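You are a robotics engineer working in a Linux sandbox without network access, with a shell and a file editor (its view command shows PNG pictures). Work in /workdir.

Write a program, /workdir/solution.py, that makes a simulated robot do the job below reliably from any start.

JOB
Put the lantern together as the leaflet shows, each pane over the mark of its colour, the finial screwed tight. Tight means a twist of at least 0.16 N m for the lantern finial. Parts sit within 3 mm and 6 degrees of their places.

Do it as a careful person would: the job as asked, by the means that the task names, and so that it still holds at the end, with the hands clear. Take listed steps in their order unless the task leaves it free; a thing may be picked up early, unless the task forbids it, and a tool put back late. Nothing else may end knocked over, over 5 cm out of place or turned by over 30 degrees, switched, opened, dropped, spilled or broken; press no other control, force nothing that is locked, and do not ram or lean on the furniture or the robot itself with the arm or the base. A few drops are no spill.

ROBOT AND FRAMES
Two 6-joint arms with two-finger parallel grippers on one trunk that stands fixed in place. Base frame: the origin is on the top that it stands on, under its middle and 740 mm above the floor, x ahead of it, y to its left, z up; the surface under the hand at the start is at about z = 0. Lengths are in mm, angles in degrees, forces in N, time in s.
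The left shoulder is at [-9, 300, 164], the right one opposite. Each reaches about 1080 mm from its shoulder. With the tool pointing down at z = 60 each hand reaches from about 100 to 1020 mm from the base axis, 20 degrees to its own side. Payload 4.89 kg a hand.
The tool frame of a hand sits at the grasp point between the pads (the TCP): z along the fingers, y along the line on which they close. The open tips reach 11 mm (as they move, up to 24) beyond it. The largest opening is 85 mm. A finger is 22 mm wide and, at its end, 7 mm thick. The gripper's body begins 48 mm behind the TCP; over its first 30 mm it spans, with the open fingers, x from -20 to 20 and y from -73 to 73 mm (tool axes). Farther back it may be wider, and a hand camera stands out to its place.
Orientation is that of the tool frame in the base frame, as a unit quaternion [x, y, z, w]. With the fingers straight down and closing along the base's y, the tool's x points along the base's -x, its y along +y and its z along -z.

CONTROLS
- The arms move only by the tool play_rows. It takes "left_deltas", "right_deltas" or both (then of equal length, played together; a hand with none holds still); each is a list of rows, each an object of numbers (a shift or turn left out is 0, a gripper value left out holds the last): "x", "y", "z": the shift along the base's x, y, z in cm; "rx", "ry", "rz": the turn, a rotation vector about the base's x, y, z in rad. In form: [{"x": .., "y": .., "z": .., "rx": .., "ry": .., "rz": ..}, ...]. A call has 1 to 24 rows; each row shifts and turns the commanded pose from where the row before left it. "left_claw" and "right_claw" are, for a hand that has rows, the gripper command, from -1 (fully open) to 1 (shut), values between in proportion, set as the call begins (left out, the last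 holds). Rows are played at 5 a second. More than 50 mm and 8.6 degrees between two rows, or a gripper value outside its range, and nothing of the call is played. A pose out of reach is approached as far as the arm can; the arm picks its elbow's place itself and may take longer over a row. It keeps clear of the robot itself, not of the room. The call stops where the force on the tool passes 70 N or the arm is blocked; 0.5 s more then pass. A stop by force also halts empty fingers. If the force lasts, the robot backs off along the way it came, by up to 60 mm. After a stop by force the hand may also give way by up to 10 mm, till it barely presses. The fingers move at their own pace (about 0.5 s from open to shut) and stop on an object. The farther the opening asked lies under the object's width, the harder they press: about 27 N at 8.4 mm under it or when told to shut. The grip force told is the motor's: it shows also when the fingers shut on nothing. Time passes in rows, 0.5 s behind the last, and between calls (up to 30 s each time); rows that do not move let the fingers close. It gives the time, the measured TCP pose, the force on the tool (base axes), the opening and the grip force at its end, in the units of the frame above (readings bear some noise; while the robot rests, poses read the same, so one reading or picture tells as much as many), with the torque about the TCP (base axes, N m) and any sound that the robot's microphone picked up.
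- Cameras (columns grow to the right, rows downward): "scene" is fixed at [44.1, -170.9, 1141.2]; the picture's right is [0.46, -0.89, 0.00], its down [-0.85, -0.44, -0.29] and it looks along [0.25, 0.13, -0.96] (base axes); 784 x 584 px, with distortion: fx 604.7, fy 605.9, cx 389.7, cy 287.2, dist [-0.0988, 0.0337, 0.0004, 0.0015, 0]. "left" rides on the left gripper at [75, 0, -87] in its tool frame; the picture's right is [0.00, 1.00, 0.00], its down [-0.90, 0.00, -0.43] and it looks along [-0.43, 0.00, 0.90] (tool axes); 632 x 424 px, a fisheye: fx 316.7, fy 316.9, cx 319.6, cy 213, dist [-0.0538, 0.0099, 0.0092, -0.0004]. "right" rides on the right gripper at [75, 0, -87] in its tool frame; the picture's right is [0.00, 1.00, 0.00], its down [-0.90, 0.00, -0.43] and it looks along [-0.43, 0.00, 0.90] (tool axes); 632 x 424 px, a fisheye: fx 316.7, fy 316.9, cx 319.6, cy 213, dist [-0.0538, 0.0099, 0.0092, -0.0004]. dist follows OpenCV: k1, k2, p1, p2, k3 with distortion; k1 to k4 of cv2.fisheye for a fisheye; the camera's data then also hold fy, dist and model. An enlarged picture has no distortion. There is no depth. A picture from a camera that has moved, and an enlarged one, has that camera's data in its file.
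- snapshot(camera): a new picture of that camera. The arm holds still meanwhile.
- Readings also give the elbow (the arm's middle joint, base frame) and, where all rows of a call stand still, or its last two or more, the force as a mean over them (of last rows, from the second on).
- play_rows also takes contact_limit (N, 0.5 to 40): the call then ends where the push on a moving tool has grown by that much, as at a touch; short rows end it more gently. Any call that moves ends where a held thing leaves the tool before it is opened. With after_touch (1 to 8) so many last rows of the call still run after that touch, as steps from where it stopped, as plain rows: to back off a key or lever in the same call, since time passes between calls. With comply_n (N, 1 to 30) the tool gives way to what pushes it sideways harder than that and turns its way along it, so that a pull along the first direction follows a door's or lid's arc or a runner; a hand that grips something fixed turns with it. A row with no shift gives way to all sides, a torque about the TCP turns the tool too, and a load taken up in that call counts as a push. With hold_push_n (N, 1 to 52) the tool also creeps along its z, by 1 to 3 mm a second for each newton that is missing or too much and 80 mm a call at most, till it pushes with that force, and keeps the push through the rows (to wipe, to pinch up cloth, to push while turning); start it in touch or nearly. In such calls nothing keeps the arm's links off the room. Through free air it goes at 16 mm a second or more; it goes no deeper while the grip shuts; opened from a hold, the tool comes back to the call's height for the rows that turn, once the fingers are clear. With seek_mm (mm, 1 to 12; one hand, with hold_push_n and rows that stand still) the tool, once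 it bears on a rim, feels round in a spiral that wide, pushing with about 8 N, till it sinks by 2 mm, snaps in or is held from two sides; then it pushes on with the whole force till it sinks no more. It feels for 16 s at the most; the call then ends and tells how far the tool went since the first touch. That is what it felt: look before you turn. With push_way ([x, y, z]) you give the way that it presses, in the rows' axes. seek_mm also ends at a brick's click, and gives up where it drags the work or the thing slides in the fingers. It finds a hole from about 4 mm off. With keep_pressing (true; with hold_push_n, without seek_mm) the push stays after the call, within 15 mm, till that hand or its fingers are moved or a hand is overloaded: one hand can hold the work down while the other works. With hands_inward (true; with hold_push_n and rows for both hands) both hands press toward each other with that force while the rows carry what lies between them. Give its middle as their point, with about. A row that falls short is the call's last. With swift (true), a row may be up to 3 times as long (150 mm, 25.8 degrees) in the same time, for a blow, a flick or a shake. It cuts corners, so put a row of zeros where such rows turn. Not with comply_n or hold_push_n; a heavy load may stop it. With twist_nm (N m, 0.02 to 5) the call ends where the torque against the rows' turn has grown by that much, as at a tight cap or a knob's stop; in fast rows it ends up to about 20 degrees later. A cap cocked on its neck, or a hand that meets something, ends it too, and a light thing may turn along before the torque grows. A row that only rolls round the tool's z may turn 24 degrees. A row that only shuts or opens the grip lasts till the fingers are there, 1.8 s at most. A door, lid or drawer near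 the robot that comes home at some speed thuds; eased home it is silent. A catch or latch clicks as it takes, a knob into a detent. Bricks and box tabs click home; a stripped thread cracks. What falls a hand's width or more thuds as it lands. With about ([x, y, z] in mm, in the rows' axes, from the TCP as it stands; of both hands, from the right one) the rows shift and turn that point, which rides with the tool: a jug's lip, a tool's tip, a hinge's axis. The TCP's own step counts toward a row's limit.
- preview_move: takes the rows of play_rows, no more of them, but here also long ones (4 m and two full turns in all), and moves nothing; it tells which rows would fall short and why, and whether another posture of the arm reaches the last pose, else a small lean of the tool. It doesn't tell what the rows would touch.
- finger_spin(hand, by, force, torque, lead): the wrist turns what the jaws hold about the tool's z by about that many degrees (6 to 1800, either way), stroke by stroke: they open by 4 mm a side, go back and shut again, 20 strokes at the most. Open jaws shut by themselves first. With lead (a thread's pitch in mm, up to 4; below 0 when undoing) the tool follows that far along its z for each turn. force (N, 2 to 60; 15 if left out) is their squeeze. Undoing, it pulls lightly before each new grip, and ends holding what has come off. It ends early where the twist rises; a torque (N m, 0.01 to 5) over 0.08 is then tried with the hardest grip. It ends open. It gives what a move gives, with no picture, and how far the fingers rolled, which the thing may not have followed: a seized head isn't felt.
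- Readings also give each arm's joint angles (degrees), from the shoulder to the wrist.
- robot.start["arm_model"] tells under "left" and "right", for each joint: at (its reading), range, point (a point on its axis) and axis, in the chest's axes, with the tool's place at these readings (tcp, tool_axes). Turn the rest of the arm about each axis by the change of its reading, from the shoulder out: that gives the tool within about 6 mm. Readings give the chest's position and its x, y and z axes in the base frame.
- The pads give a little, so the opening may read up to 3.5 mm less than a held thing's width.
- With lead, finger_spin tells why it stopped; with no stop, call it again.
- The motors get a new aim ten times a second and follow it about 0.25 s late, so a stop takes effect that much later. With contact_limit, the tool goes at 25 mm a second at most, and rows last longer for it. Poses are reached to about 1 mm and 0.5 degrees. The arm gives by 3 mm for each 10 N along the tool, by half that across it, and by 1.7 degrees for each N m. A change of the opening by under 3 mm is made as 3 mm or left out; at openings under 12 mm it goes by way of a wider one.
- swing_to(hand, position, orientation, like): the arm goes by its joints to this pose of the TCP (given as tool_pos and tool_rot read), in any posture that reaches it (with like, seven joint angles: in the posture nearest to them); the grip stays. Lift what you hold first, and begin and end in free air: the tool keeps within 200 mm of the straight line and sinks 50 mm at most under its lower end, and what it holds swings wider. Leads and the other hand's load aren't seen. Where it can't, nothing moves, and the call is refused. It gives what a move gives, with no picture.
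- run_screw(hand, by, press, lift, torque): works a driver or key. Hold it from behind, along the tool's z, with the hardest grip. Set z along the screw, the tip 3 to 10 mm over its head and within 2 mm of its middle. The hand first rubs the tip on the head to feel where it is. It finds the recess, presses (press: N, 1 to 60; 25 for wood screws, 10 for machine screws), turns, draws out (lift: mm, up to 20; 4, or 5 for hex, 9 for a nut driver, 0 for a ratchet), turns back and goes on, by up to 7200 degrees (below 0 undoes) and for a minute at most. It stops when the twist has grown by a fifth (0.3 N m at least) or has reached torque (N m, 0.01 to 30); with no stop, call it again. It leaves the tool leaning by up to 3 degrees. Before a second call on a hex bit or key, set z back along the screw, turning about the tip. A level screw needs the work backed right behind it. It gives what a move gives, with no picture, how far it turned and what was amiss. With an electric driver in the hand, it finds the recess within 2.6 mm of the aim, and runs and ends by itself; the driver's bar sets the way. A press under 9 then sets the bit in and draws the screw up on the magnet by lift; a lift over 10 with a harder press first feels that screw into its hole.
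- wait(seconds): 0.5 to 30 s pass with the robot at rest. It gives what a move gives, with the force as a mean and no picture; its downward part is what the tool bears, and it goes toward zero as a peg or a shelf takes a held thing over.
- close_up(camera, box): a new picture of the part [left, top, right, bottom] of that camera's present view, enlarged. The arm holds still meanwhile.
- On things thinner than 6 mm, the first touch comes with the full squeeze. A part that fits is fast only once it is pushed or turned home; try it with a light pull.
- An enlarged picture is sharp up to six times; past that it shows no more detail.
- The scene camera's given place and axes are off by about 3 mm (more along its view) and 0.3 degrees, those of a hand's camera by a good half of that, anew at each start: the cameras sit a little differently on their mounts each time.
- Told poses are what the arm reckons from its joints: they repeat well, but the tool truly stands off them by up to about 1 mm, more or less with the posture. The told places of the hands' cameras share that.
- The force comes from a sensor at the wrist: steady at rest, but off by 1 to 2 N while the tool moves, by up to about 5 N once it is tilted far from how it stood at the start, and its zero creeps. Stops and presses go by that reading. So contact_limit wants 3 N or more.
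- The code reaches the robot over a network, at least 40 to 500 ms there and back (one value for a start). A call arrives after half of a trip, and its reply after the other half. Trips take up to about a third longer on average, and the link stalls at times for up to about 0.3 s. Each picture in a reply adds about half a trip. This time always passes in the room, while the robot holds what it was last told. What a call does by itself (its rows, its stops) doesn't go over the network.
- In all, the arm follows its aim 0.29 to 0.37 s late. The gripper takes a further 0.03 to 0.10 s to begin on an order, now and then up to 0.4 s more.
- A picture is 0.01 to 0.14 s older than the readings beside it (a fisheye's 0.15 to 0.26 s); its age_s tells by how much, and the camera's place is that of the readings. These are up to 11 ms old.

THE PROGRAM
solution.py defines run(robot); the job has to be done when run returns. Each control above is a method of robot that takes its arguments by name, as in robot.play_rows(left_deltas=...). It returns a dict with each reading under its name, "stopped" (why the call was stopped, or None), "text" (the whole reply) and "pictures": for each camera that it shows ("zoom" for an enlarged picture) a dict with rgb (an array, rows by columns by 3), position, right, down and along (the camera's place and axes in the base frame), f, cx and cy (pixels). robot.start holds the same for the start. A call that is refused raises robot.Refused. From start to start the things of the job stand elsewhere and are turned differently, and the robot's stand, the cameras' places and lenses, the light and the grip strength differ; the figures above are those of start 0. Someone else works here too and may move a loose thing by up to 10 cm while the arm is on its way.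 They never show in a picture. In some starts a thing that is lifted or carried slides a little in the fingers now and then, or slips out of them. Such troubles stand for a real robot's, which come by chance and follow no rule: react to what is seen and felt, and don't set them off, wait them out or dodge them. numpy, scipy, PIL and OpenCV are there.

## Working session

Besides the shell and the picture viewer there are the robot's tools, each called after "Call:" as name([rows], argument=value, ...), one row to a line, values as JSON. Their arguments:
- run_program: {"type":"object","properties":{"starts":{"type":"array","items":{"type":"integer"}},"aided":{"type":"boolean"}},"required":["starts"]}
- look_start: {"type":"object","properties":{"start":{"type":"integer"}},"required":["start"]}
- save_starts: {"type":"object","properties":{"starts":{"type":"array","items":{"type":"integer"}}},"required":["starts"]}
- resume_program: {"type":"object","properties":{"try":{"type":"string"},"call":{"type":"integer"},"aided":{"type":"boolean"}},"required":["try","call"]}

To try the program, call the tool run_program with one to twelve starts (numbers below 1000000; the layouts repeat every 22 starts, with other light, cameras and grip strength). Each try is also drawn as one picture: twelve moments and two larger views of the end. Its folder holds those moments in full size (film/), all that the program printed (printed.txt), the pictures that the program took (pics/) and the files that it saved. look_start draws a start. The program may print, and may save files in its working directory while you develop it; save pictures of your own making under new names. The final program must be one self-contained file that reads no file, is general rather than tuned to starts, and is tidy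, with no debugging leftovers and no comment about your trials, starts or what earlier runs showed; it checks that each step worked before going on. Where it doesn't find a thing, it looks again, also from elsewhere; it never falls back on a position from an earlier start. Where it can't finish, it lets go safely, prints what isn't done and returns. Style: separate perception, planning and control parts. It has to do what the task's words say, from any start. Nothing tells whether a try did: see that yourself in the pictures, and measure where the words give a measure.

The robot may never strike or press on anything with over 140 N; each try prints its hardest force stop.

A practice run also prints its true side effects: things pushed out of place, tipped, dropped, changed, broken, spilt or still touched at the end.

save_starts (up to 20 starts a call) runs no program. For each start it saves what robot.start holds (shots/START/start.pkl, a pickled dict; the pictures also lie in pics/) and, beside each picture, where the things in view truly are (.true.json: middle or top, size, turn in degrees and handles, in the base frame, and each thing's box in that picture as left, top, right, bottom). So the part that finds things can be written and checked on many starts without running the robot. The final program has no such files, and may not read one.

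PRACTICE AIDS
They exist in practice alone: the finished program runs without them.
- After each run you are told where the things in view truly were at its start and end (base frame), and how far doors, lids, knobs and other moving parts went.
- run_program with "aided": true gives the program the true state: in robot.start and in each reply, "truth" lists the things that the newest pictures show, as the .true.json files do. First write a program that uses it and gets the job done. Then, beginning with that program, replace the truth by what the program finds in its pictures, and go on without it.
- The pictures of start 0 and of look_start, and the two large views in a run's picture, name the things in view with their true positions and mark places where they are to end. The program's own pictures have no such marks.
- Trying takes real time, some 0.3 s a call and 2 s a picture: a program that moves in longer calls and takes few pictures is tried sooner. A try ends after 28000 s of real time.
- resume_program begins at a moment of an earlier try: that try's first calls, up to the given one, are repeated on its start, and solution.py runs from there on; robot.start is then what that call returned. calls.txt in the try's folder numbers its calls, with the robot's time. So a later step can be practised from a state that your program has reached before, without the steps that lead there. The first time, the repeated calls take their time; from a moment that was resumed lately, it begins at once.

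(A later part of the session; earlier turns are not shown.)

```bash
cd /workdir && wc -l src/*.py && cat src/a_geometry.py src/b_parts.py
```

```text
  237 src/a_geometry.py
  162 src/b_parts.py
  317 src/c_vision.py
   88 src/d_eyes.py
  109 src/e_arm.py
  174 src/f_room.py
  234 src/g_plan.py
  161 src/h_control.py
  292 src/i_job.py
 1774 total
"""Assemble the glazed lantern: cup, candle, eight panes, roof, dome and finial.

Lengths are in mm, angles in degrees; a pose is a 4 x 4 matrix in the base frame.
"""
import collections
import contextlib
import functools
import itertools
import operator
from dataclasses import dataclass, field, replace

import cv2
import numpy as np
from scipy import ndimage
from scipy.spatial import Delaunay
from scipy.spatial.transform import Rotation


# ============================================================================ geometry

UP = np.array([0.0, 0.0, 1.0])


def unit(v):
    v = np.asarray(v, float)
    return v / np.maximum(np.linalg.norm(v, axis=-1, keepdims=True), 1e-9)


def shift(x=0.0, y=0.0, z=0.0):
    pose = np.eye(4)
    pose[:3, 3] = x, y, z
    return pose


def turn(axis, degrees):
    pose = np.eye(4)
    pose[:3, :3] = Rotation.from_euler(axis, degrees, degrees=True).as_matrix()
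    return pose


def twist(step):
    """The pose, or poses, of a shift and a rotation vector in degrees: six numbers each."""
    step = np.asarray(step, float)
    pose = np.zeros(step.shape[:-1] + (4, 4))
    pose[..., :3, :3] = Rotation.from_rotvec(step[..., 3:], degrees=True).as_matrix()
    pose[..., :3, 3] = step[..., :3]
    pose[..., 3, 3] = 1.0
    return pose


def untwist(pose):
    return np.r_[pose[:3, 3], Rotation.from_matrix(pose[:3, :3]).as_rotvec(degrees=True)]


def inverse(pose):
    return np.linalg.inv(pose)


def carry(pose, points):
    """Points given in the frame of a pose (or of each of several), in the outer frame."""
    return np.asarray(points, float) @ np.swapaxes(pose[..., :3, :3], -1, -2) + pose[..., None, :3, 3]


def heading(pose, column=0):
    return np.degrees(np.arctan2(pose[1, column], pose[0, column]))


def lean(pose):
    """The angle between a pose's z axis and the vertical."""
    return np.degrees(np.arccos(np.clip(pose[..., 2, 2], -1.0, 1.0)))


def angle_between(a, b):
    return np.degrees(np.arccos(np.clip(((a[..., :3, :3] * b[..., :3, :3]).sum((-1, -2)) - 1) / 2, -1.0, 1.0)))


def wrap(degrees, period=360.0):
    return (degrees + period / 2) % period - period / 2


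def distance(a, b):
    return np.linalg.norm(a[..., :3, 3] - b[..., :3, 3], axis=-1)


def spread(x, y, z):
    return np.stack(np.meshgrid(x, y, z, indexing="ij"), -1).reshape(-1, 3).astype(float)


def blend(start, goal, step=45.0, angle=8.0):
    """Poses along the straight way from start (left out) to goal."""
    move = goal[:3, 3] - start[:3, 3]
    spin = Rotation.from_matrix(goal[:3, :3] @ start[:3, :3].T).as_rotvec(degrees=True)
    count = int(max(1, np.ceil(np.linalg.norm(move) / step), np.ceil(np.linalg.norm(spin) / angle)))
    share = np.arange(1, count + 1)[:, None] / count
    poses = twist(np.hstack([start[:3, 3] + share * move, share * spin]))
    poses[:, :3, :3] = poses[:, :3, :3] @ start[:3, :3]
    return poses


class Solids:
    """A set of boxes and upright cylinders, for distances and lines of sight."""

    def __init__(self, poses=(), halves=(), rounds=()):
        self.poses = np.reshape(poses, (-1, 4, 4))
        self.halves = np.reshape(halves, (-1, 3)).astype(float)
        self.rounds = np.array(rounds, bool)

    @classmethod
    def box(cls, pose, x, y, z):
        """The box that spans the ranges x, y and z in the frame of the pose."""
        spans = np.array([x, y, z], float)
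        return cls(pose @ shift(*spans.mean(1)), np.ptp(spans, axis=1) / 2, [False])

    @classmethod
    def cylinder(cls, pose, radius, z):
        return cls(pose @ shift(z=np.mean(z)), (radius, radius, np.ptp(z) / 2), [True])

    def __add__(self, other):
        return Solids(np.concatenate([self.poses, other.poses]), np.concatenate([self.halves, other.halves]),
                      np.concatenate([self.rounds, other.rounds]))

    def at(self, pose):
        return Solids(pose @ self.poses, self.halves, self.rounds)

    def rims(self):
        """Points round the bottom and the top of each solid."""
        around = np.radians(np.arange(0, 360, 22.5))
        rings = np.array([(np.cos(a), np.sin(a), z) for a in around for z in (-1, 1)])
        shapes = np.where(self.rounds[:, None, None], rings, np.clip(1.5 * rings, -1, 1))
        return carry(self.poses, shapes * self.halves[:, None]).reshape(-1, 3)

    def _local(self, points):
        return (points.reshape(1, -1, 3) - self.poses[:, None, :3, 3]) @ self.poses[:, :3, :3]

    def _gaps(self, points):
        local = self._local(points)
        gaps = np.abs(local) - self.halves[:, None]
        gaps[self.rounds, :, 0] = np.hypot(local[self.rounds, :, 0], local[self.rounds, :, 1]) - self.halves[self.rounds, :1]
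        gaps[self.rounds, :, 1] = -np.inf
        return np.sqrt((np.maximum(gaps, 0.0) ** 2).sum(-1)) + np.minimum(gaps.max(-1), 0.0)

    def distance(self, points):
        """The distance of each point from the nearest solid, below zero inside one."""
        return self._gaps(points).min(0, initial=np.inf).reshape(points.shape[:-1])

    def top(self, point, radius):
        """The height of the highest solid within a radius of the vertical through a point."""
        tops = self.poses[:, 2, 3] + (np.abs(self.poses[:, 2, :3]) * self.halves).sum(1)
        line = np.c_[np.tile(point[:2], (30, 1)), np.linspace(0, 290, 30)]
        return float(tops[self._gaps(line).min(1) < radius].max(initial=0.0))

    def hide(self, points, eye):
        """Which of the points have a solid between them and the eye."""
        start = self._local(eye)
        way = self._local(points) - start + 1e-9
        ends = (np.array([-1.0, 1.0])[:, None, None, None] * self.halves[:, None] - start) / way
        enter, leave = ends.min(0).max(-1), np.minimum(ends.max(0).min(-1), 1.0)
        flat = (way[..., :2] ** 2).sum(-1)
        nearest = -(start[..., :2] * way[..., :2]).sum(-1) / flat
        chord = nearest ** 2 - ((start[..., :2] ** 2).sum(-1) - self.halves[:, :1] ** 2) / flat
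        chord = np.where(self.rounds[:, None], np.sign(chord) * np.sqrt(np.abs(chord)), np.inf)
        return (np.maximum(np.maximum(enter, nearest - chord), 0.0) < np.minimum(leave, nearest + chord)).any(0)


@dataclass
class Edges:
    """Short pieces of a surface's edges: middles, vectors, the normals on both sides, and which are sharp."""
    points: np.ndarray
    vectors: np.ndarray
    normals: np.ndarray
    sharp: np.ndarray

    @classmethod
    def cut(cls, starts, ends, normals, sharp, spacing):
        counts = np.ceil(np.linalg.norm(ends - starts, axis=1) / spacing).astype(int)
        edge = np.repeat(np.arange(len(counts)), counts)
        vectors = (ends - starts)[edge] / counts[edge, None]
        piece = np.arange(len(edge)) - (np.cumsum(counts) - counts)[edge] + 0.5
        return cls(starts[edge] + piece[:, None] * vectors, vectors, normals[edge], sharp[edge])

    @classmethod
    def skin(cls, rings, spacing=1.5):
        """The edges of the surface through rings of corners, each anticlockwise, from the bottom up."""
        onward = np.roll(rings, -1, axis=1)
        cap = np.broadcast_to(UP, rings[:1].shape)
        faces = np.concatenate([-cap, unit(np.cross(onward[1:] - rings[:-1], rings[1:] - onward[:-1])), cap])
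        normals = np.concatenate([np.stack([faces[:-1], faces[1:]], -2),
                                  np.stack([np.roll(faces, 1, axis=1), faces], -2)[1:-1]])
        sharp = (normals[..., 0, :] * normals[..., 1, :]).sum(-1) < 0.85
        sharp[[0, len(rings) - 1]] = True
        return cls.cut(np.concatenate([rings, rings[:-1]]).reshape(-1, 3), np.concatenate([onward, rings[1:]]).reshape(-1, 3),
                       normals.reshape(-1, 2, 3), sharp.ravel(), spacing)

    @classmethod
    def lathe(cls, profile, facets=72):
        """The edges of a turned part, from its (radius, height) profile; with few facets, radii are apothems."""
        bearings = (np.arange(facets) + 0.5) * 2 * np.pi / facets
        around = np.stack([np.cos(bearings), np.sin(bearings), 0 * bearings], -1) / np.cos(np.pi / facets)
        return cls.skin(np.array([r * around + z * UP for r, z in profile]))

    @classmethod
    def block(cls, x, y, z, spacing=1.0):
        return cls.skin(np.array([[(x, -y, h), (x, y, h), (-x, y, h), (-x, -y, h)] for h in (0, z)], float), spacing)

    @classmethod
    def marking(cls, corners, spacing=1.5):
        """The outline of a flat patch, its corners anticlockwise as seen."""
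        corners = np.array(corners, float)
        normal = unit(np.cross(corners[1] - corners[0], corners[2] - corners[1]))
        return cls.cut(corners, np.roll(corners, -1, axis=0), np.tile(normal, (len(corners), 2, 1)),
                       np.ones(len(corners), bool), spacing)

    def __add__(self, other):
        return Edges(*(np.concatenate(pair) for pair in zip(vars(self).values(), vars(other).values())))

    def __mul__(self, weight):
        return Edges(self.points, self.vectors * weight, self.normals, self.sharp)

    def __getitem__(self, chosen):
        return Edges(*(values[chosen] for values in vars(self).values()))

    def at(self, pose):
        return Edges(carry(pose, self.points), self.vectors @ pose[:3, :3].T, self.normals @ pose[:3, :3].T, self.sharp)

    def facing(self, eye):
        """The pieces that show from there: sharp edges at the front, and the outline."""
        front = ((eye - self.points)[:, None] * self.normals).sum(-1) > 0
        return self[np.where(self.sharp, front.any(1), front[:, 0] != front[:, 1])]


def together(shapes):
    return functools.reduce(operator.add, shapes)


def eightfold(shape):
    """A shape and its copies at every 45 degrees about z."""
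    return together(shape.at(turn("z", 45 * k)) for k in range(8))


# ============================================================================ the parts

PANE_COLOURS = ("red", "yellow", "green", "blue")    # the leaflet's order
MARK_COLOURS = ("green", "blue", "red", "yellow") * 2    # anticlockwise from the frame's x axis
HERE = shift()


@dataclass(eq=False)
class Kind:
    """A kind of thing, in its own frame: the origin under its middle, z up as it is fitted."""
    name: str
    size: tuple    # width, height
    edges: Edges
    paint: dict    # colour: points that show it
    solids: Solids
    core: Solids = field(default_factory=Solids)    # what hides its own edges
    period: float = 0.0    # the turn about z after which it looks the same; 0 for turned parts
    pitches: tuple = (0,)    # how far it can be tipped over and lie still

    def resting(self, pitch):
        """Its pose on the table with its middle over the origin."""
        width, height = self.size
        return shift(z=(width if pitch == 90 else height) / 2) @ turn("y", pitch) @ shift(z=-height / 2)

    def stances(self):
        """The ways in which it can rest there, close enough together for a search."""
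        step = min(10.0, 700 / max(self.size)) if self.period != 360 else 5.0
        return np.array([turn("z", yaw) @ self.resting(pitch) for pitch in self.pitches
                         for yaw in np.arange(0, 360 if pitch == 90 else self.period or 1, step)])

    def alike(self, pose):
        """The poses in which it rests and looks just as it does in this one."""
        if 45 < lean(pose) < 135:
            return pose[None]
        return np.array([pose @ turn("z", yaw) for yaw in np.arange(0, 360, self.period or 15)])

    def nearest_alike(self, pose, wanted):
        poses = self.alike(pose)
        return poses[angle_between(poses, wanted).argmin()]

    def middle(self, pose):
        return carry(pose, [(0, 0, self.size[1] / 2)])[0]


def inside(radius, low, high):
    """Points spread through an upright cylinder."""
    around = np.radians(np.arange(0, 360, 60))
    return np.array([(radius * np.cos(a + z), radius * np.sin(a + z), z) for z in np.linspace(low, high, 4) for a in around])


def disc(along, across):
    around = np.radians(np.arange(0, 360, 15))
    return Edges.marking(np.stack([along * np.cos(around), across * np.sin(around), 0 * around], -1))


def rectangle(x, y, spacing=1.5):
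    return Edges.marking([(x[0], y[0], 0), (x[1], y[0], 0), (x[1], y[1], 0), (x[0], y[1], 0)], spacing)


def stack(*tiers):
    """Upright cylinders, each given by its radius and its top."""
    return together(Solids.cylinder(HERE, radius, (0, top)) for radius, top in tiers)


def frame_kind():
    posts = eightfold(together(Solids.box(HERE, (57, 67), lips, (24, 116)) for lips in ((16, 27), (-27, -16))))
    spots = spread((41, 51), (-9, 0, 9), [24])
    paint = {colour: np.vstack([carry(turn("z", 45 * k + half), spots) for half in (0, 180)])
             for k, colour in enumerate(MARK_COLOURS[:4])}
    marks = eightfold(rectangle((37, 55), (-15, 15)).at(shift(z=24)))
    return Kind("frame", (160, 116), marks, paint, posts + stack((84, 23), (22.8, 33)), posts, 180)


def roof_kind():
    dots = eightfold(disc(1.95, 2.5).at(shift(52.7, 0, 27.7) @ turn("y", 35.4)))
    edges = Edges.lathe([(72.8, 13.2), (20.7, 50.2)], 8) + dots * 2 + Edges.lathe([(20, 52), (20, 75)])
    paint = np.vstack([inside(30, 15, 40), inside(58, 12, 16)])
    return Kind("roof", (150, 121), edges, {"brass": paint},
                stack((79, 25), (61, 38), (41, 50), (20, 75), (4, 121)), stack((19, 74)), 45)


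def leaflet_kind():
    sheet, across = shift(0, -96.3, 0) @ turn("x", 60.5), (-217, 217)
    paint = carry(sheet, spread(np.linspace(-200, 200, 11), np.linspace(10, 295, 8), [0]))
    solids = (Solids.box(sheet, across, (0, 308), (-4, 6)) + Solids.box(HERE, across, (50, 102), (0, 270))
              + Solids.box(HERE, across, (-25, 50), (0, 125)))
    return Kind("leaflet", (420, 265), rectangle((-210.7, 210.7), (0, 305), 8).at(sheet), {"paper": paint}, solids, period=360)


def rack_kind():
    bars = together(rectangle((-34, 34), bar) for bar in ((-92, -75), (-69, -27), (-21, 21), (27, 69), (75, 92)))
    paint = spread((-28, 0, 28), (-84, -58, -38, -10, 10, 38, 58, 84), [28])
    return Kind("rack", (184, 28), bars.at(shift(z=28)), {"wood": paint},
                Solids.box(HERE, (-34, 34), (-92, 92), (0, 28)), period=180)


def pane_kind(colour):
    edges = Edges.block(20, 2, 91)
    across = np.abs(edges.vectors[:, 1]) > 0
    return Kind(f"{colour} pane", (40, 91), edges[~across] + edges[across] * 5,
                {colour: spread((-15, -5, 5, 15), [0], (75, 85, 90.5))},
                Solids.box(HERE, (-20, 20), (-2, 2), (0, 91)), period=180)


def dome_kind():
    profile = [(12, 0), (18, 3), (21.6, 6), (24, 10), (25.1, 14), (24.3, 17), (21.6, 22), (18.4, 26), (14, 30), (8.7, 34)]
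    skin = Edges.lathe(profile)
    holes = disc(4.55, 4.55).at(shift(z=34)) + disc(4.55, 4.55).at(turn("y", 180))
    return Kind("dome", (50, 34), skin[~skin.sharp] + holes * 3, {"copper": inside(13, 8, 22)},
                stack((25.3, 24), (17, 34)), pitches=(0, 180))


FRAME, ROOF, LEAFLET, RACK, DOME = frame_kind(), roof_kind(), leaflet_kind(), rack_kind(), dome_kind()
PANES = {colour: pane_kind(colour) for colour in PANE_COLOURS}
CUP = Kind("cup", (36, 30), Edges.lathe([(18, 0), (18, 30), (14.8, 30)]), {"grey": inside(10, 8, 28)},
           stack((18, 30)), pitches=(0, 90, 180))
CANDLE = Kind("candle", (26, 66), Edges.lathe([(13, 0), (13, 66)]) + Edges.lathe([(0.7, 66), (0.7, 71)]) * 2,
              {"wax": inside(7, 20, 66)}, stack((13, 66)), Solids.cylinder(HERE, 12, (1, 65)), pitches=(0, 90))
FINIAL = Kind("finial", (26, 39.5), Edges.lathe([(12.4, 0), (13, 1.2), (13, 16), (6, 21.5), (8, 28.5), (0.3, 39.5)]),
              {"brass": np.vstack([inside(6, 4, 13), inside(2, 20, 30)])}, stack((13, 18), (8, 39.5)),
              Solids.cylinder(HERE, 12, (1, 16)) + Solids.cylinder(HERE, 5, (16, 31)), pitches=(0, 90))
RACK_SLOTS = np.array([shift(0, y, 12) for y in (-72, -24, 24, 72)])
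STEPS = [CUP, CANDLE, *(PANES[colour] for colour in PANE_COLOURS for _ in range(2)), ROOF, DOME, FINIAL]


@dataclass
class Handling:
    """How a part is held, and where it belongs."""
    pinch: float    # the height at which the pads take it
    width: float    # its width there
    base: Kind    # what it is fitted to
    seat: float    # its height on that
    guide: float    # how far above that it enters its guide
    tilt: float    # how far the hand may lean when fitting it


HANDLING = {CUP: Handling(23, 36, FRAME, 24, 10, 15), CANDLE: Handling(54, 26, FRAME, 29.5, 24.5, 30),
            ROOF: Handling(66, 40, FRAME, 107, 9, 30), DOME: Handling(14, 49, ROOF, 75, 46, 30),
            FINIAL: Handling(12, 26, ROOF, 108.7, 4.8, 0), FRAME: Handling(27, 0, None, 0, 0, 0),
            **dict.fromkeys(PANES.values(), Handling(81, 4, FRAME, 24, 92, 15))}
GROOVE_APOTHEM, SLOT_DEPTH = 62.0, 16.0
THREAD_PITCH, THREAD_LENGTH = 1.25, 7.5


@dataclass(eq=False)
class Thing:
    kind: Kind
    pose: np.ndarray
    carrier: "Thing" = None    # the frame or the rack that it is in
    votes: collections.Counter = field(default_factory=collections.Counter)    # for a pane, what it has looked like

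    @property
    def fitted(self):
        return self.carrier is not None and self.carrier.kind is FRAME

    def solids(self):
        return self.kind.solids.at(self.pose)

    def middle(self):
        return self.kind.middle(self.pose)
```

```bash
cd /workdir && cat src/c_vision.py
```

```text
# ============================================================================ perception: pictures

def band(values, low, high, soft):
    return np.clip(np.minimum(values - low, high - values) / soft + 0.5, 0.0, 1.0)


class Camera:
    """Where a picture was taken from, and its lens."""

    def __init__(self, picture, pose=None):
        if pose is None:
            pose = shift(*picture["position"])
            pose[:3, :3] = Rotation.from_matrix(np.array([picture[k] for k in ("right", "down", "along")]).T).as_matrix()
        self.pose = pose
        self.focal = np.array([picture["f"], picture.get("fy", picture["f"])])
        self.centre = np.array([picture["cx"], picture["cy"]])
        self.fisheye = picture["dist"] if picture.get("model") == "fisheye" else None
        self.size = np.array(picture["rgb"].shape[1::-1])

    @property
    def eye(self):
        return self.pose[:3, 3]

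    def project(self, points):
        local = (points - self.eye) @ self.pose[:3, :3]
        if self.fisheye is None:
            return local[..., :2] / np.maximum(local[..., 2:], 1e-3) * self.focal + self.centre
        off = np.hypot(local[..., :1], local[..., 1:2]) + 1e-9
        angle = np.minimum(np.arctan2(off, local[..., 2:]), 1.5)
        return local[..., :2] / off * angle * np.polyval([*self.fisheye[::-1], 1.0], angle ** 2) * self.focal + self.centre

    def shows(self, pixels):
        framed = ((pixels > 2) & (pixels < self.size - 3)).all(-1)
        return framed if self.fisheye is None else framed & (np.linalg.norm(pixels - self.centre, axis=-1) < 312)

    def scale(self, point):
        """Pixels to the mm at a point."""
        return self.focal[0] / np.linalg.norm(point - self.eye)


class View(Camera):
    """A picture with its colours and edges, and what stands in the way in it."""

    HUES = {"red": (-25, 12, 0.42), "yellow": (43, 65, 0.5), "green": (85, 180, 0.25), "blue": (-150, -115, 0.25),
            "brass": (31, 52, 0.55), "copper": (10, 28, 0.45), "wood": (22, 44, 0.28)}

    def __init__(self, side, picture, pose, grey, balls):
        super().__init__(picture, pose)
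        self.side = side
        self.balls = balls[np.linalg.norm(balls[:, :3] - self.eye, axis=1) > balls[:, 3] + 5]
        balanced = picture["rgb"].astype(np.float32) * (0.4 / grey).astype(np.float32)
        self.hsv = cv2.cvtColor(cv2.GaussianBlur(balanced, (0, 0), 0.8), cv2.COLOR_RGB2HSV)
        self.lab = cv2.cvtColor(np.clip(balanced, 0, 1), cv2.COLOR_RGB2Lab) * np.float32([1.0, 1.5, 1.5])
        self.slopes, self.noise = self._slopes(cv2.GaussianBlur(self.lab, (0, 0), 1.2))
        self.colours = {}

    @staticmethod
    def _slopes(picture):
        slopes = [cv2.Sobel(picture, cv2.CV_32F, dx, 1 - dx, scale=0.125) for dx in (1, 0)]
        return slopes, max(2.5 * np.percentile(np.sqrt((slopes[0] ** 2 + slopes[1] ** 2).sum(-1)), 25), 0.3)

    def colour(self, name):
        """For each pixel, how well it has that colour, from 0 to 1."""
        if name not in self.colours:
            self.colours[name] = self._colour(name)
        return self.colours[name]

    def _colour(self, name):
        hue, saturation, value = np.moveaxis(self.hsv, -1, 0)
        if name == "paper":
            return band(value, 0.58, 9, 0.1) * band(saturation, -1, 0.095, 0.04)
        if name == "wax":
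            return band(value, 0.3, 9, 0.2) * band(saturation, -1, 0.36, 0.1)
        if name == "grey":
            return band(saturation * value, -1, 0.13, 0.08)
        if name in ("lighter", "darker"):
            contrast = self.lab[..., 0] - cv2.medianBlur(self.lab[..., 0].astype(np.uint8), 41)
            return np.clip((contrast if name == "lighter" else -contrast) / 12 - 0.15, 0, 1)
        if name == "pale":
            return self.colour("lighter") * self.colour("wax") * band(value, 0.5, 9, 0.1)
        if name == "glint":
            return (self.colour("lighter") + self.colour("darker")) * self.colour("grey")
        if name == "table":
            return band(saturation, -1, 0.11, 0.05) * band(value, 0.2, 0.66, 0.08) * (1 - self.colour("glint"))
        if name == "marks":
            return np.minimum(3 * sum(self.colour(mark) for mark in ("red", "green", "blue")), 1) + self.colour("brass")
        low, high, least = self.HUES[name]
        return band(wrap(hue - (low + high) / 2), (low - high) / 2, (high - low) / 2, 6) * band(saturation, least, 2, 0.12)

    def grain(self, coarseness):
        """The directions of the edges, as doubled angles, in a picture that many times smaller."""
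        small = cv2.resize(self.lab, None, fx=1 / coarseness, fy=1 / coarseness, interpolation=cv2.INTER_AREA)
        (across, down), noise = self._slopes(cv2.GaussianBlur(small, (0, 0), 0.7))
        power = (across ** 2 + down ** 2).sum(-1) + max(2 * noise, 1.5) ** 2
        return np.stack([(across ** 2 - down ** 2).sum(-1), 2 * (across * down).sum(-1)], -1) / power[..., None]

    def at(self, picture, pixels, coarseness=1.0):
        """A picture's values at the nearest pixels; zero outside it."""
        index = np.clip((pixels + 0.5) / coarseness, 0, np.array(picture.shape[1::-1]) - 1).astype(int)
        values = picture[index[..., 1], index[..., 0]]
        values[~self.shows(pixels)] = 0
        return values

    def open_to(self, points, solids):
        """Which points are in the picture with nothing in front of them."""
        way = points - self.eye
        centres = self.balls[:, :3] - self.eye
        lengths = (way ** 2).sum(-1, keepdims=True)
        along = way @ centres.T
        share = np.clip(along / lengths, 0, 1)
        behind_ball = (centres ** 2).sum(-1) - 2 * share * along + share ** 2 * lengths < self.balls[:, 3] ** 2
        return self.shows(self.project(points)) & ~behind_ball.any(1) & ~solids.hide(points - 1.5 * unit(way), self.eye)

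    def edge_offsets(self, pixels, normals, reach):
        """How far along each normal the nearest clear edge lies, in pixels; NaN where there is none."""
        steps = np.linspace(-reach, reach, int(2 * reach) | 1)
        places = (pixels[:, None] + steps[:, None] * normals[:, None]).astype(np.float32)
        across, down = (cv2.remap(slope, places, None, cv2.INTER_LINEAR) for slope in self.slopes)
        x, y = normals.T[:, :, None, None]
        strength = np.linalg.norm(across * x + down * y, axis=-1)
        middle, before, after = strength[:, 1:-1], strength[:, :-2], strength[:, 2:]
        peaks = (middle > before) & (middle >= after) & (middle > self.noise)
        peaks &= middle > 1.5 * np.linalg.norm(down * x - across * y, axis=-1)[:, 1:-1]
        merit = peaks * middle / (middle + 4 * self.noise) * np.exp(-(steps[1:-1] / reach) ** 2)
        best = np.arange(len(pixels)), merit.argmax(1)
        between = (after - before)[best] / np.maximum(2 * (2 * middle - before - after)[best], 1e-6)
        return np.where(peaks[best], steps[1:-1][best[1]] + between * (steps[1] - steps[0]), np.nan)


# ============================================================================ perception: fitting the parts' shapes

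class Trace:
    """The edges of a kind that show in a view at a pose, as points evenly spread over the picture."""

    def __init__(self, view, kind, pose, screen, count):
        edges = kind.edges.at(pose).facing(view.eye)
        ways = view.project(edges.points + edges.vectors / 2) - view.project(edges.points - edges.vectors / 2)
        lengths = np.linalg.norm(ways, axis=1)
        chosen = np.searchsorted(lengths.cumsum(), (np.arange(count) + 0.5) / count * lengths.sum())
        chosen = chosen[chosen < len(lengths)]
        chosen = chosen[view.open_to(edges.points[chosen], screen + kind.core.at(pose))]
        self.view, self.share = view, len(chosen) / count
        self.length = self.share * lengths.sum() / view.scale(pose[:3, 3])
        self.points = carry(inverse(pose), edges.points[chosen])
        self.pixels = view.project(edges.points[chosen])
        self.normals = unit(ways[chosen]) @ np.array([[0.0, 1.0], [-1.0, 0.0]])

    def snap(self, reach):
        """Moves the points onto the picture's edges within reach (pixels), and drops those that find none."""
        offsets = self.view.edge_offsets(self.pixels, self.normals, reach) if len(self.points) else np.zeros(0)
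        self.count, found = len(offsets), np.isfinite(offsets)
        self.pixels = (self.pixels + offsets[:, None] * self.normals)[found]
        self.points, self.normals = self.points[found], self.normals[found]
        return self

    def misses(self, pose):
        return ((self.view.project(carry(pose, self.points)) - self.pixels) * self.normals).sum(-1)


def settle(misses, start, spreads, tolerance):
    """The numbers, each within about its spread of zero, that make most of the misses small."""
    free = np.flatnonzero(spreads)
    numbers = np.array(start, float)
    for _ in range(4):
        now = misses(numbers)
        slopes = np.stack([(misses(numbers + 0.01 * np.eye(len(numbers))[k]) - now) / 0.01 for k in free], -1)
        weights = 0.15 / (1 + (now / tolerance) ** 2) ** 2 / tolerance ** 2
        prior = np.asarray(spreads, float)[free] ** -2
        numbers[free] -= np.linalg.solve(slopes.T * weights @ slopes + np.diag(prior),
                                         slopes.T @ (weights * now) + prior * numbers[free])
    return numbers


@dataclass
class Fit:
    view: View
    kind: Kind
    pose: np.ndarray
    support: float    # the share of the edges in sight that the picture bears out
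    paint: float    # how well the colours agree
    share: float    # the share of the edges that is in sight
    merit: float

    @property
    def good(self):
        return self.support > 0.5 and self.paint > 0.4 and self.share > 0.25

    @property
    def sure(self):
        return self.support > 0.65 and self.paint > 0.5 and self.share > 0.5


def painted(view, kind, poses, screen):
    """How well the colours agree, for poses that lie close together."""
    agreement = []
    for colour, points in kind.paint.items():
        placed = carry(poses, points)
        agreement.append(view.at(view.colour(colour), view.project(placed[:, view.open_to(placed[len(poses) // 2], screen)])))
    agreement = np.hstack(agreement)
    return agreement.sum(1) / max(agreement.shape[1], 3)


def refine(view, kind, pose, axes, spreads, screen, reach=3.0):
    """Fits a pose that is right to about reach (mm); it may shift along and turn about the axes by the spreads."""
    def moved(numbers):
        return axes @ twist(numbers) @ local

    local, numbers = inverse(axes) @ pose, np.zeros(6)
    scale = view.scale(pose[:3, 3])
    close = max(1.2, 0.35 * scale)
    for pixels in np.geomspace(max(reach * scale, 3 * close), 2.5 * close, 4):
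        trace = Trace(view, kind, moved(numbers), screen, 320).snap(pixels)
        numbers = settle(lambda n: trace.misses(moved(n)), numbers, spreads, pixels / 2.5)
    pose = moved(numbers)
    support = (np.abs(trace.misses(pose)) < close).sum() / max(trace.count, 1)
    paint = painted(view, kind, pose[None], screen + kind.core.at(pose) if kind is FRAME else screen)[0]
    return Fit(view, kind, pose, support, paint, trace.share, (support - 0.4) * trace.length * (0.2 + paint))


def search(view, kind, stances, radius, screen, rise=0.7):
    """The best fit of a kind that rests in one of the stances, shifted by up to the radius."""
    step = max(radius / 12, 1.0)
    grid = np.arange(-12, 13) * step
    shifts = twist(np.pad(spread(grid, grid, [0]), ((0, 0), (0, 3))))
    coarseness = max(1.0, step * view.scale(stances[0][:3, 3]) / 1.3)
    grain = view.grain(coarseness)
    leads = []
    for stance in stances:
        trace = Trace(view, kind, stance, screen, 90)
        across, down = trace.normals.T
        poses = shifts @ stance
        found = view.at(grain, view.project(carry(poses, trace.points)), coarseness)
        edges = (found[..., 0] * (across ** 2 - down ** 2) + found[..., 1] * 2 * across * down).sum(1) / max(len(down), 40)
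        scores = (edges + 0.1) * (painted(view, kind, poses, screen) + 0.2)
        leads.append((scores.max(), poses[scores.argmax()]))
    leads.sort(key=lambda lead: -lead[0])
    fits = [refine(view, kind, pose, shift(*kind.middle(pose)), (8, 8, rise, 0, 0, 8), screen, 1.5 * step + 1)
            for _, pose in leads[:4]]
    return max(fits, key=lambda fit: fit.merit)


def read_slot(view, slot, screen):
    """The pane that best fits a slot of a rack, in which it may lean and stand off the middle."""
    poses = np.array([slot @ shift(x) @ turn("x", tilt) for x in range(-12, 13, 3) for tilt in np.linspace(-7, 7, 11)])
    scores = {kind: painted(view, kind, poses, screen) for kind in PANES.values()}
    kind = max(scores, key=lambda kind: scores[kind].max())
    best = poses[scores[kind] >= 0.9 * scores[kind].max()]
    middle = twist(np.median([untwist(inverse(slot) @ pose) for pose in best], axis=0))
    return refine(view, kind, slot @ middle, slot, (5, 0.7, 0.5, 4, 0.5, 1), screen, 4)


def calibration(fits, screen):
    """How a camera sits off its told place, from fits of one thing seen from several sides; and that thing's pose."""
    def arrange(numbers):
        for fit, pose in zip(fits, told):
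            fit.view.pose = pose @ twist(numbers[:6])
        return first @ twist([*numbers[6:9], 0, 0, numbers[9]])

    def misses(numbers):
        pose = arrange(numbers)
        return np.concatenate([trace.misses(pose) / trace.view.scale(pose[:3, 3]) for trace in traces])

    told, first, numbers = [fit.view.pose for fit in fits], fits[0].pose.copy(), np.zeros(10)
    first[:3, 3] = np.mean([fit.pose[:3, 3] for fit in fits], axis=0)
    if fits[0].kind is FRAME:
        first[2, 3] = 0.0
    for reach in (4, 2.5, 1.5, 0.8, 0.6):
        pose = arrange(numbers)
        traces = [Trace(fit.view, fit.kind, pose, screen, 400).snap(max(3, reach * fit.view.scale(pose[:3, 3]))) for fit in fits]
        numbers = settle(misses, numbers, (2, 2, 2, 0.2, 0.2, 0.2, 5, 5, 0.5, 2), reach / 3)
    return twist(numbers[:6]), arrange(numbers)


# The colour and the size of the patch by which a kind is noticed, and how far off its middle that may lie.
PATCHES = {FRAME: ("marks", 110, 36), ROOF: ("brass", 110, 30), RACK: ("wood", 80, 72), LEAFLET: ("paper", 300, 150),
           CUP: ("glint", 28, 20), CANDLE: ("pale", 22, 36), DOME: ("copper", 36, 20), FINIAL: ("brass", 20, 18)}


CELL = 4.0
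CELLS = np.stack(np.meshgrid(np.arange(-150, 780, CELL), np.arange(-850, 850, CELL), 0.0), -1)[:, :, 0]


def table_cells(view):
    """Which cells lie within the outline of the table, as far as a wide view shows it."""
    bare = ndimage.binary_opening(view.at(view.colour("table"), view.project(CELLS)) > 0.5, iterations=8)
    within = np.zeros(bare.shape, np.uint8)
    if bare.any():
        cv2.fillConvexPoly(within, cv2.convexHull(cv2.findNonZero(bare.astype(np.uint8))), 1)
    return ndimage.binary_erosion(within, iterations=8)


def hints(view, kind, screen):
    """Where a wide view has a patch of the kind's colour and size on the bare table: (clearness, point) pairs."""
    colour, size, _ = PATCHES[kind]
    cells = CELLS + np.vstack(list(kind.paint.values()))[:, 2].mean() * UP
    pixels, width = view.project(cells), size / CELL
    clearness = ndimage.gaussian_filter(view.at(view.colour(colour), pixels), width / 3, mode="constant")
    if kind is not LEAFLET:
        clutter = 1 - view.at(view.colour("table"), pixels)
        around = 2 * ndimage.gaussian_filter(clutter, 1.2 * width) - ndimage.gaussian_filter(clutter, 0.85 * width)
        clearness *= 1.1 - np.clip(around, 0, 1)
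    peaks = (clearness == ndimage.maximum_filter(clearness, int(width))) & (clearness > 0.08)
    peaks &= kind is LEAFLET or table_cells(view)
    seen = view.open_to(cells[peaks], screen) & (screen.distance(cells[peaks]) > 4)
    return list(zip(clearness[peaks][seen], cells[peaks][seen]))


def table_grey(picture):
    """The colour that the table has in a wide picture."""
    camera = Camera(picture)
    pixels = camera.project(spread(np.arange(100, 500, 10), np.arange(-450, 450, 10), [0]))
    columns, rows = pixels[camera.shows(pixels)].astype(int).T
    colours = picture["rgb"][rows, columns].astype(float)
    saturation = np.ptp(colours, axis=1) / (colours.max(1) + 1)
    return np.median(colours[saturation <= np.percentile(saturation, 60)], axis=0)
```

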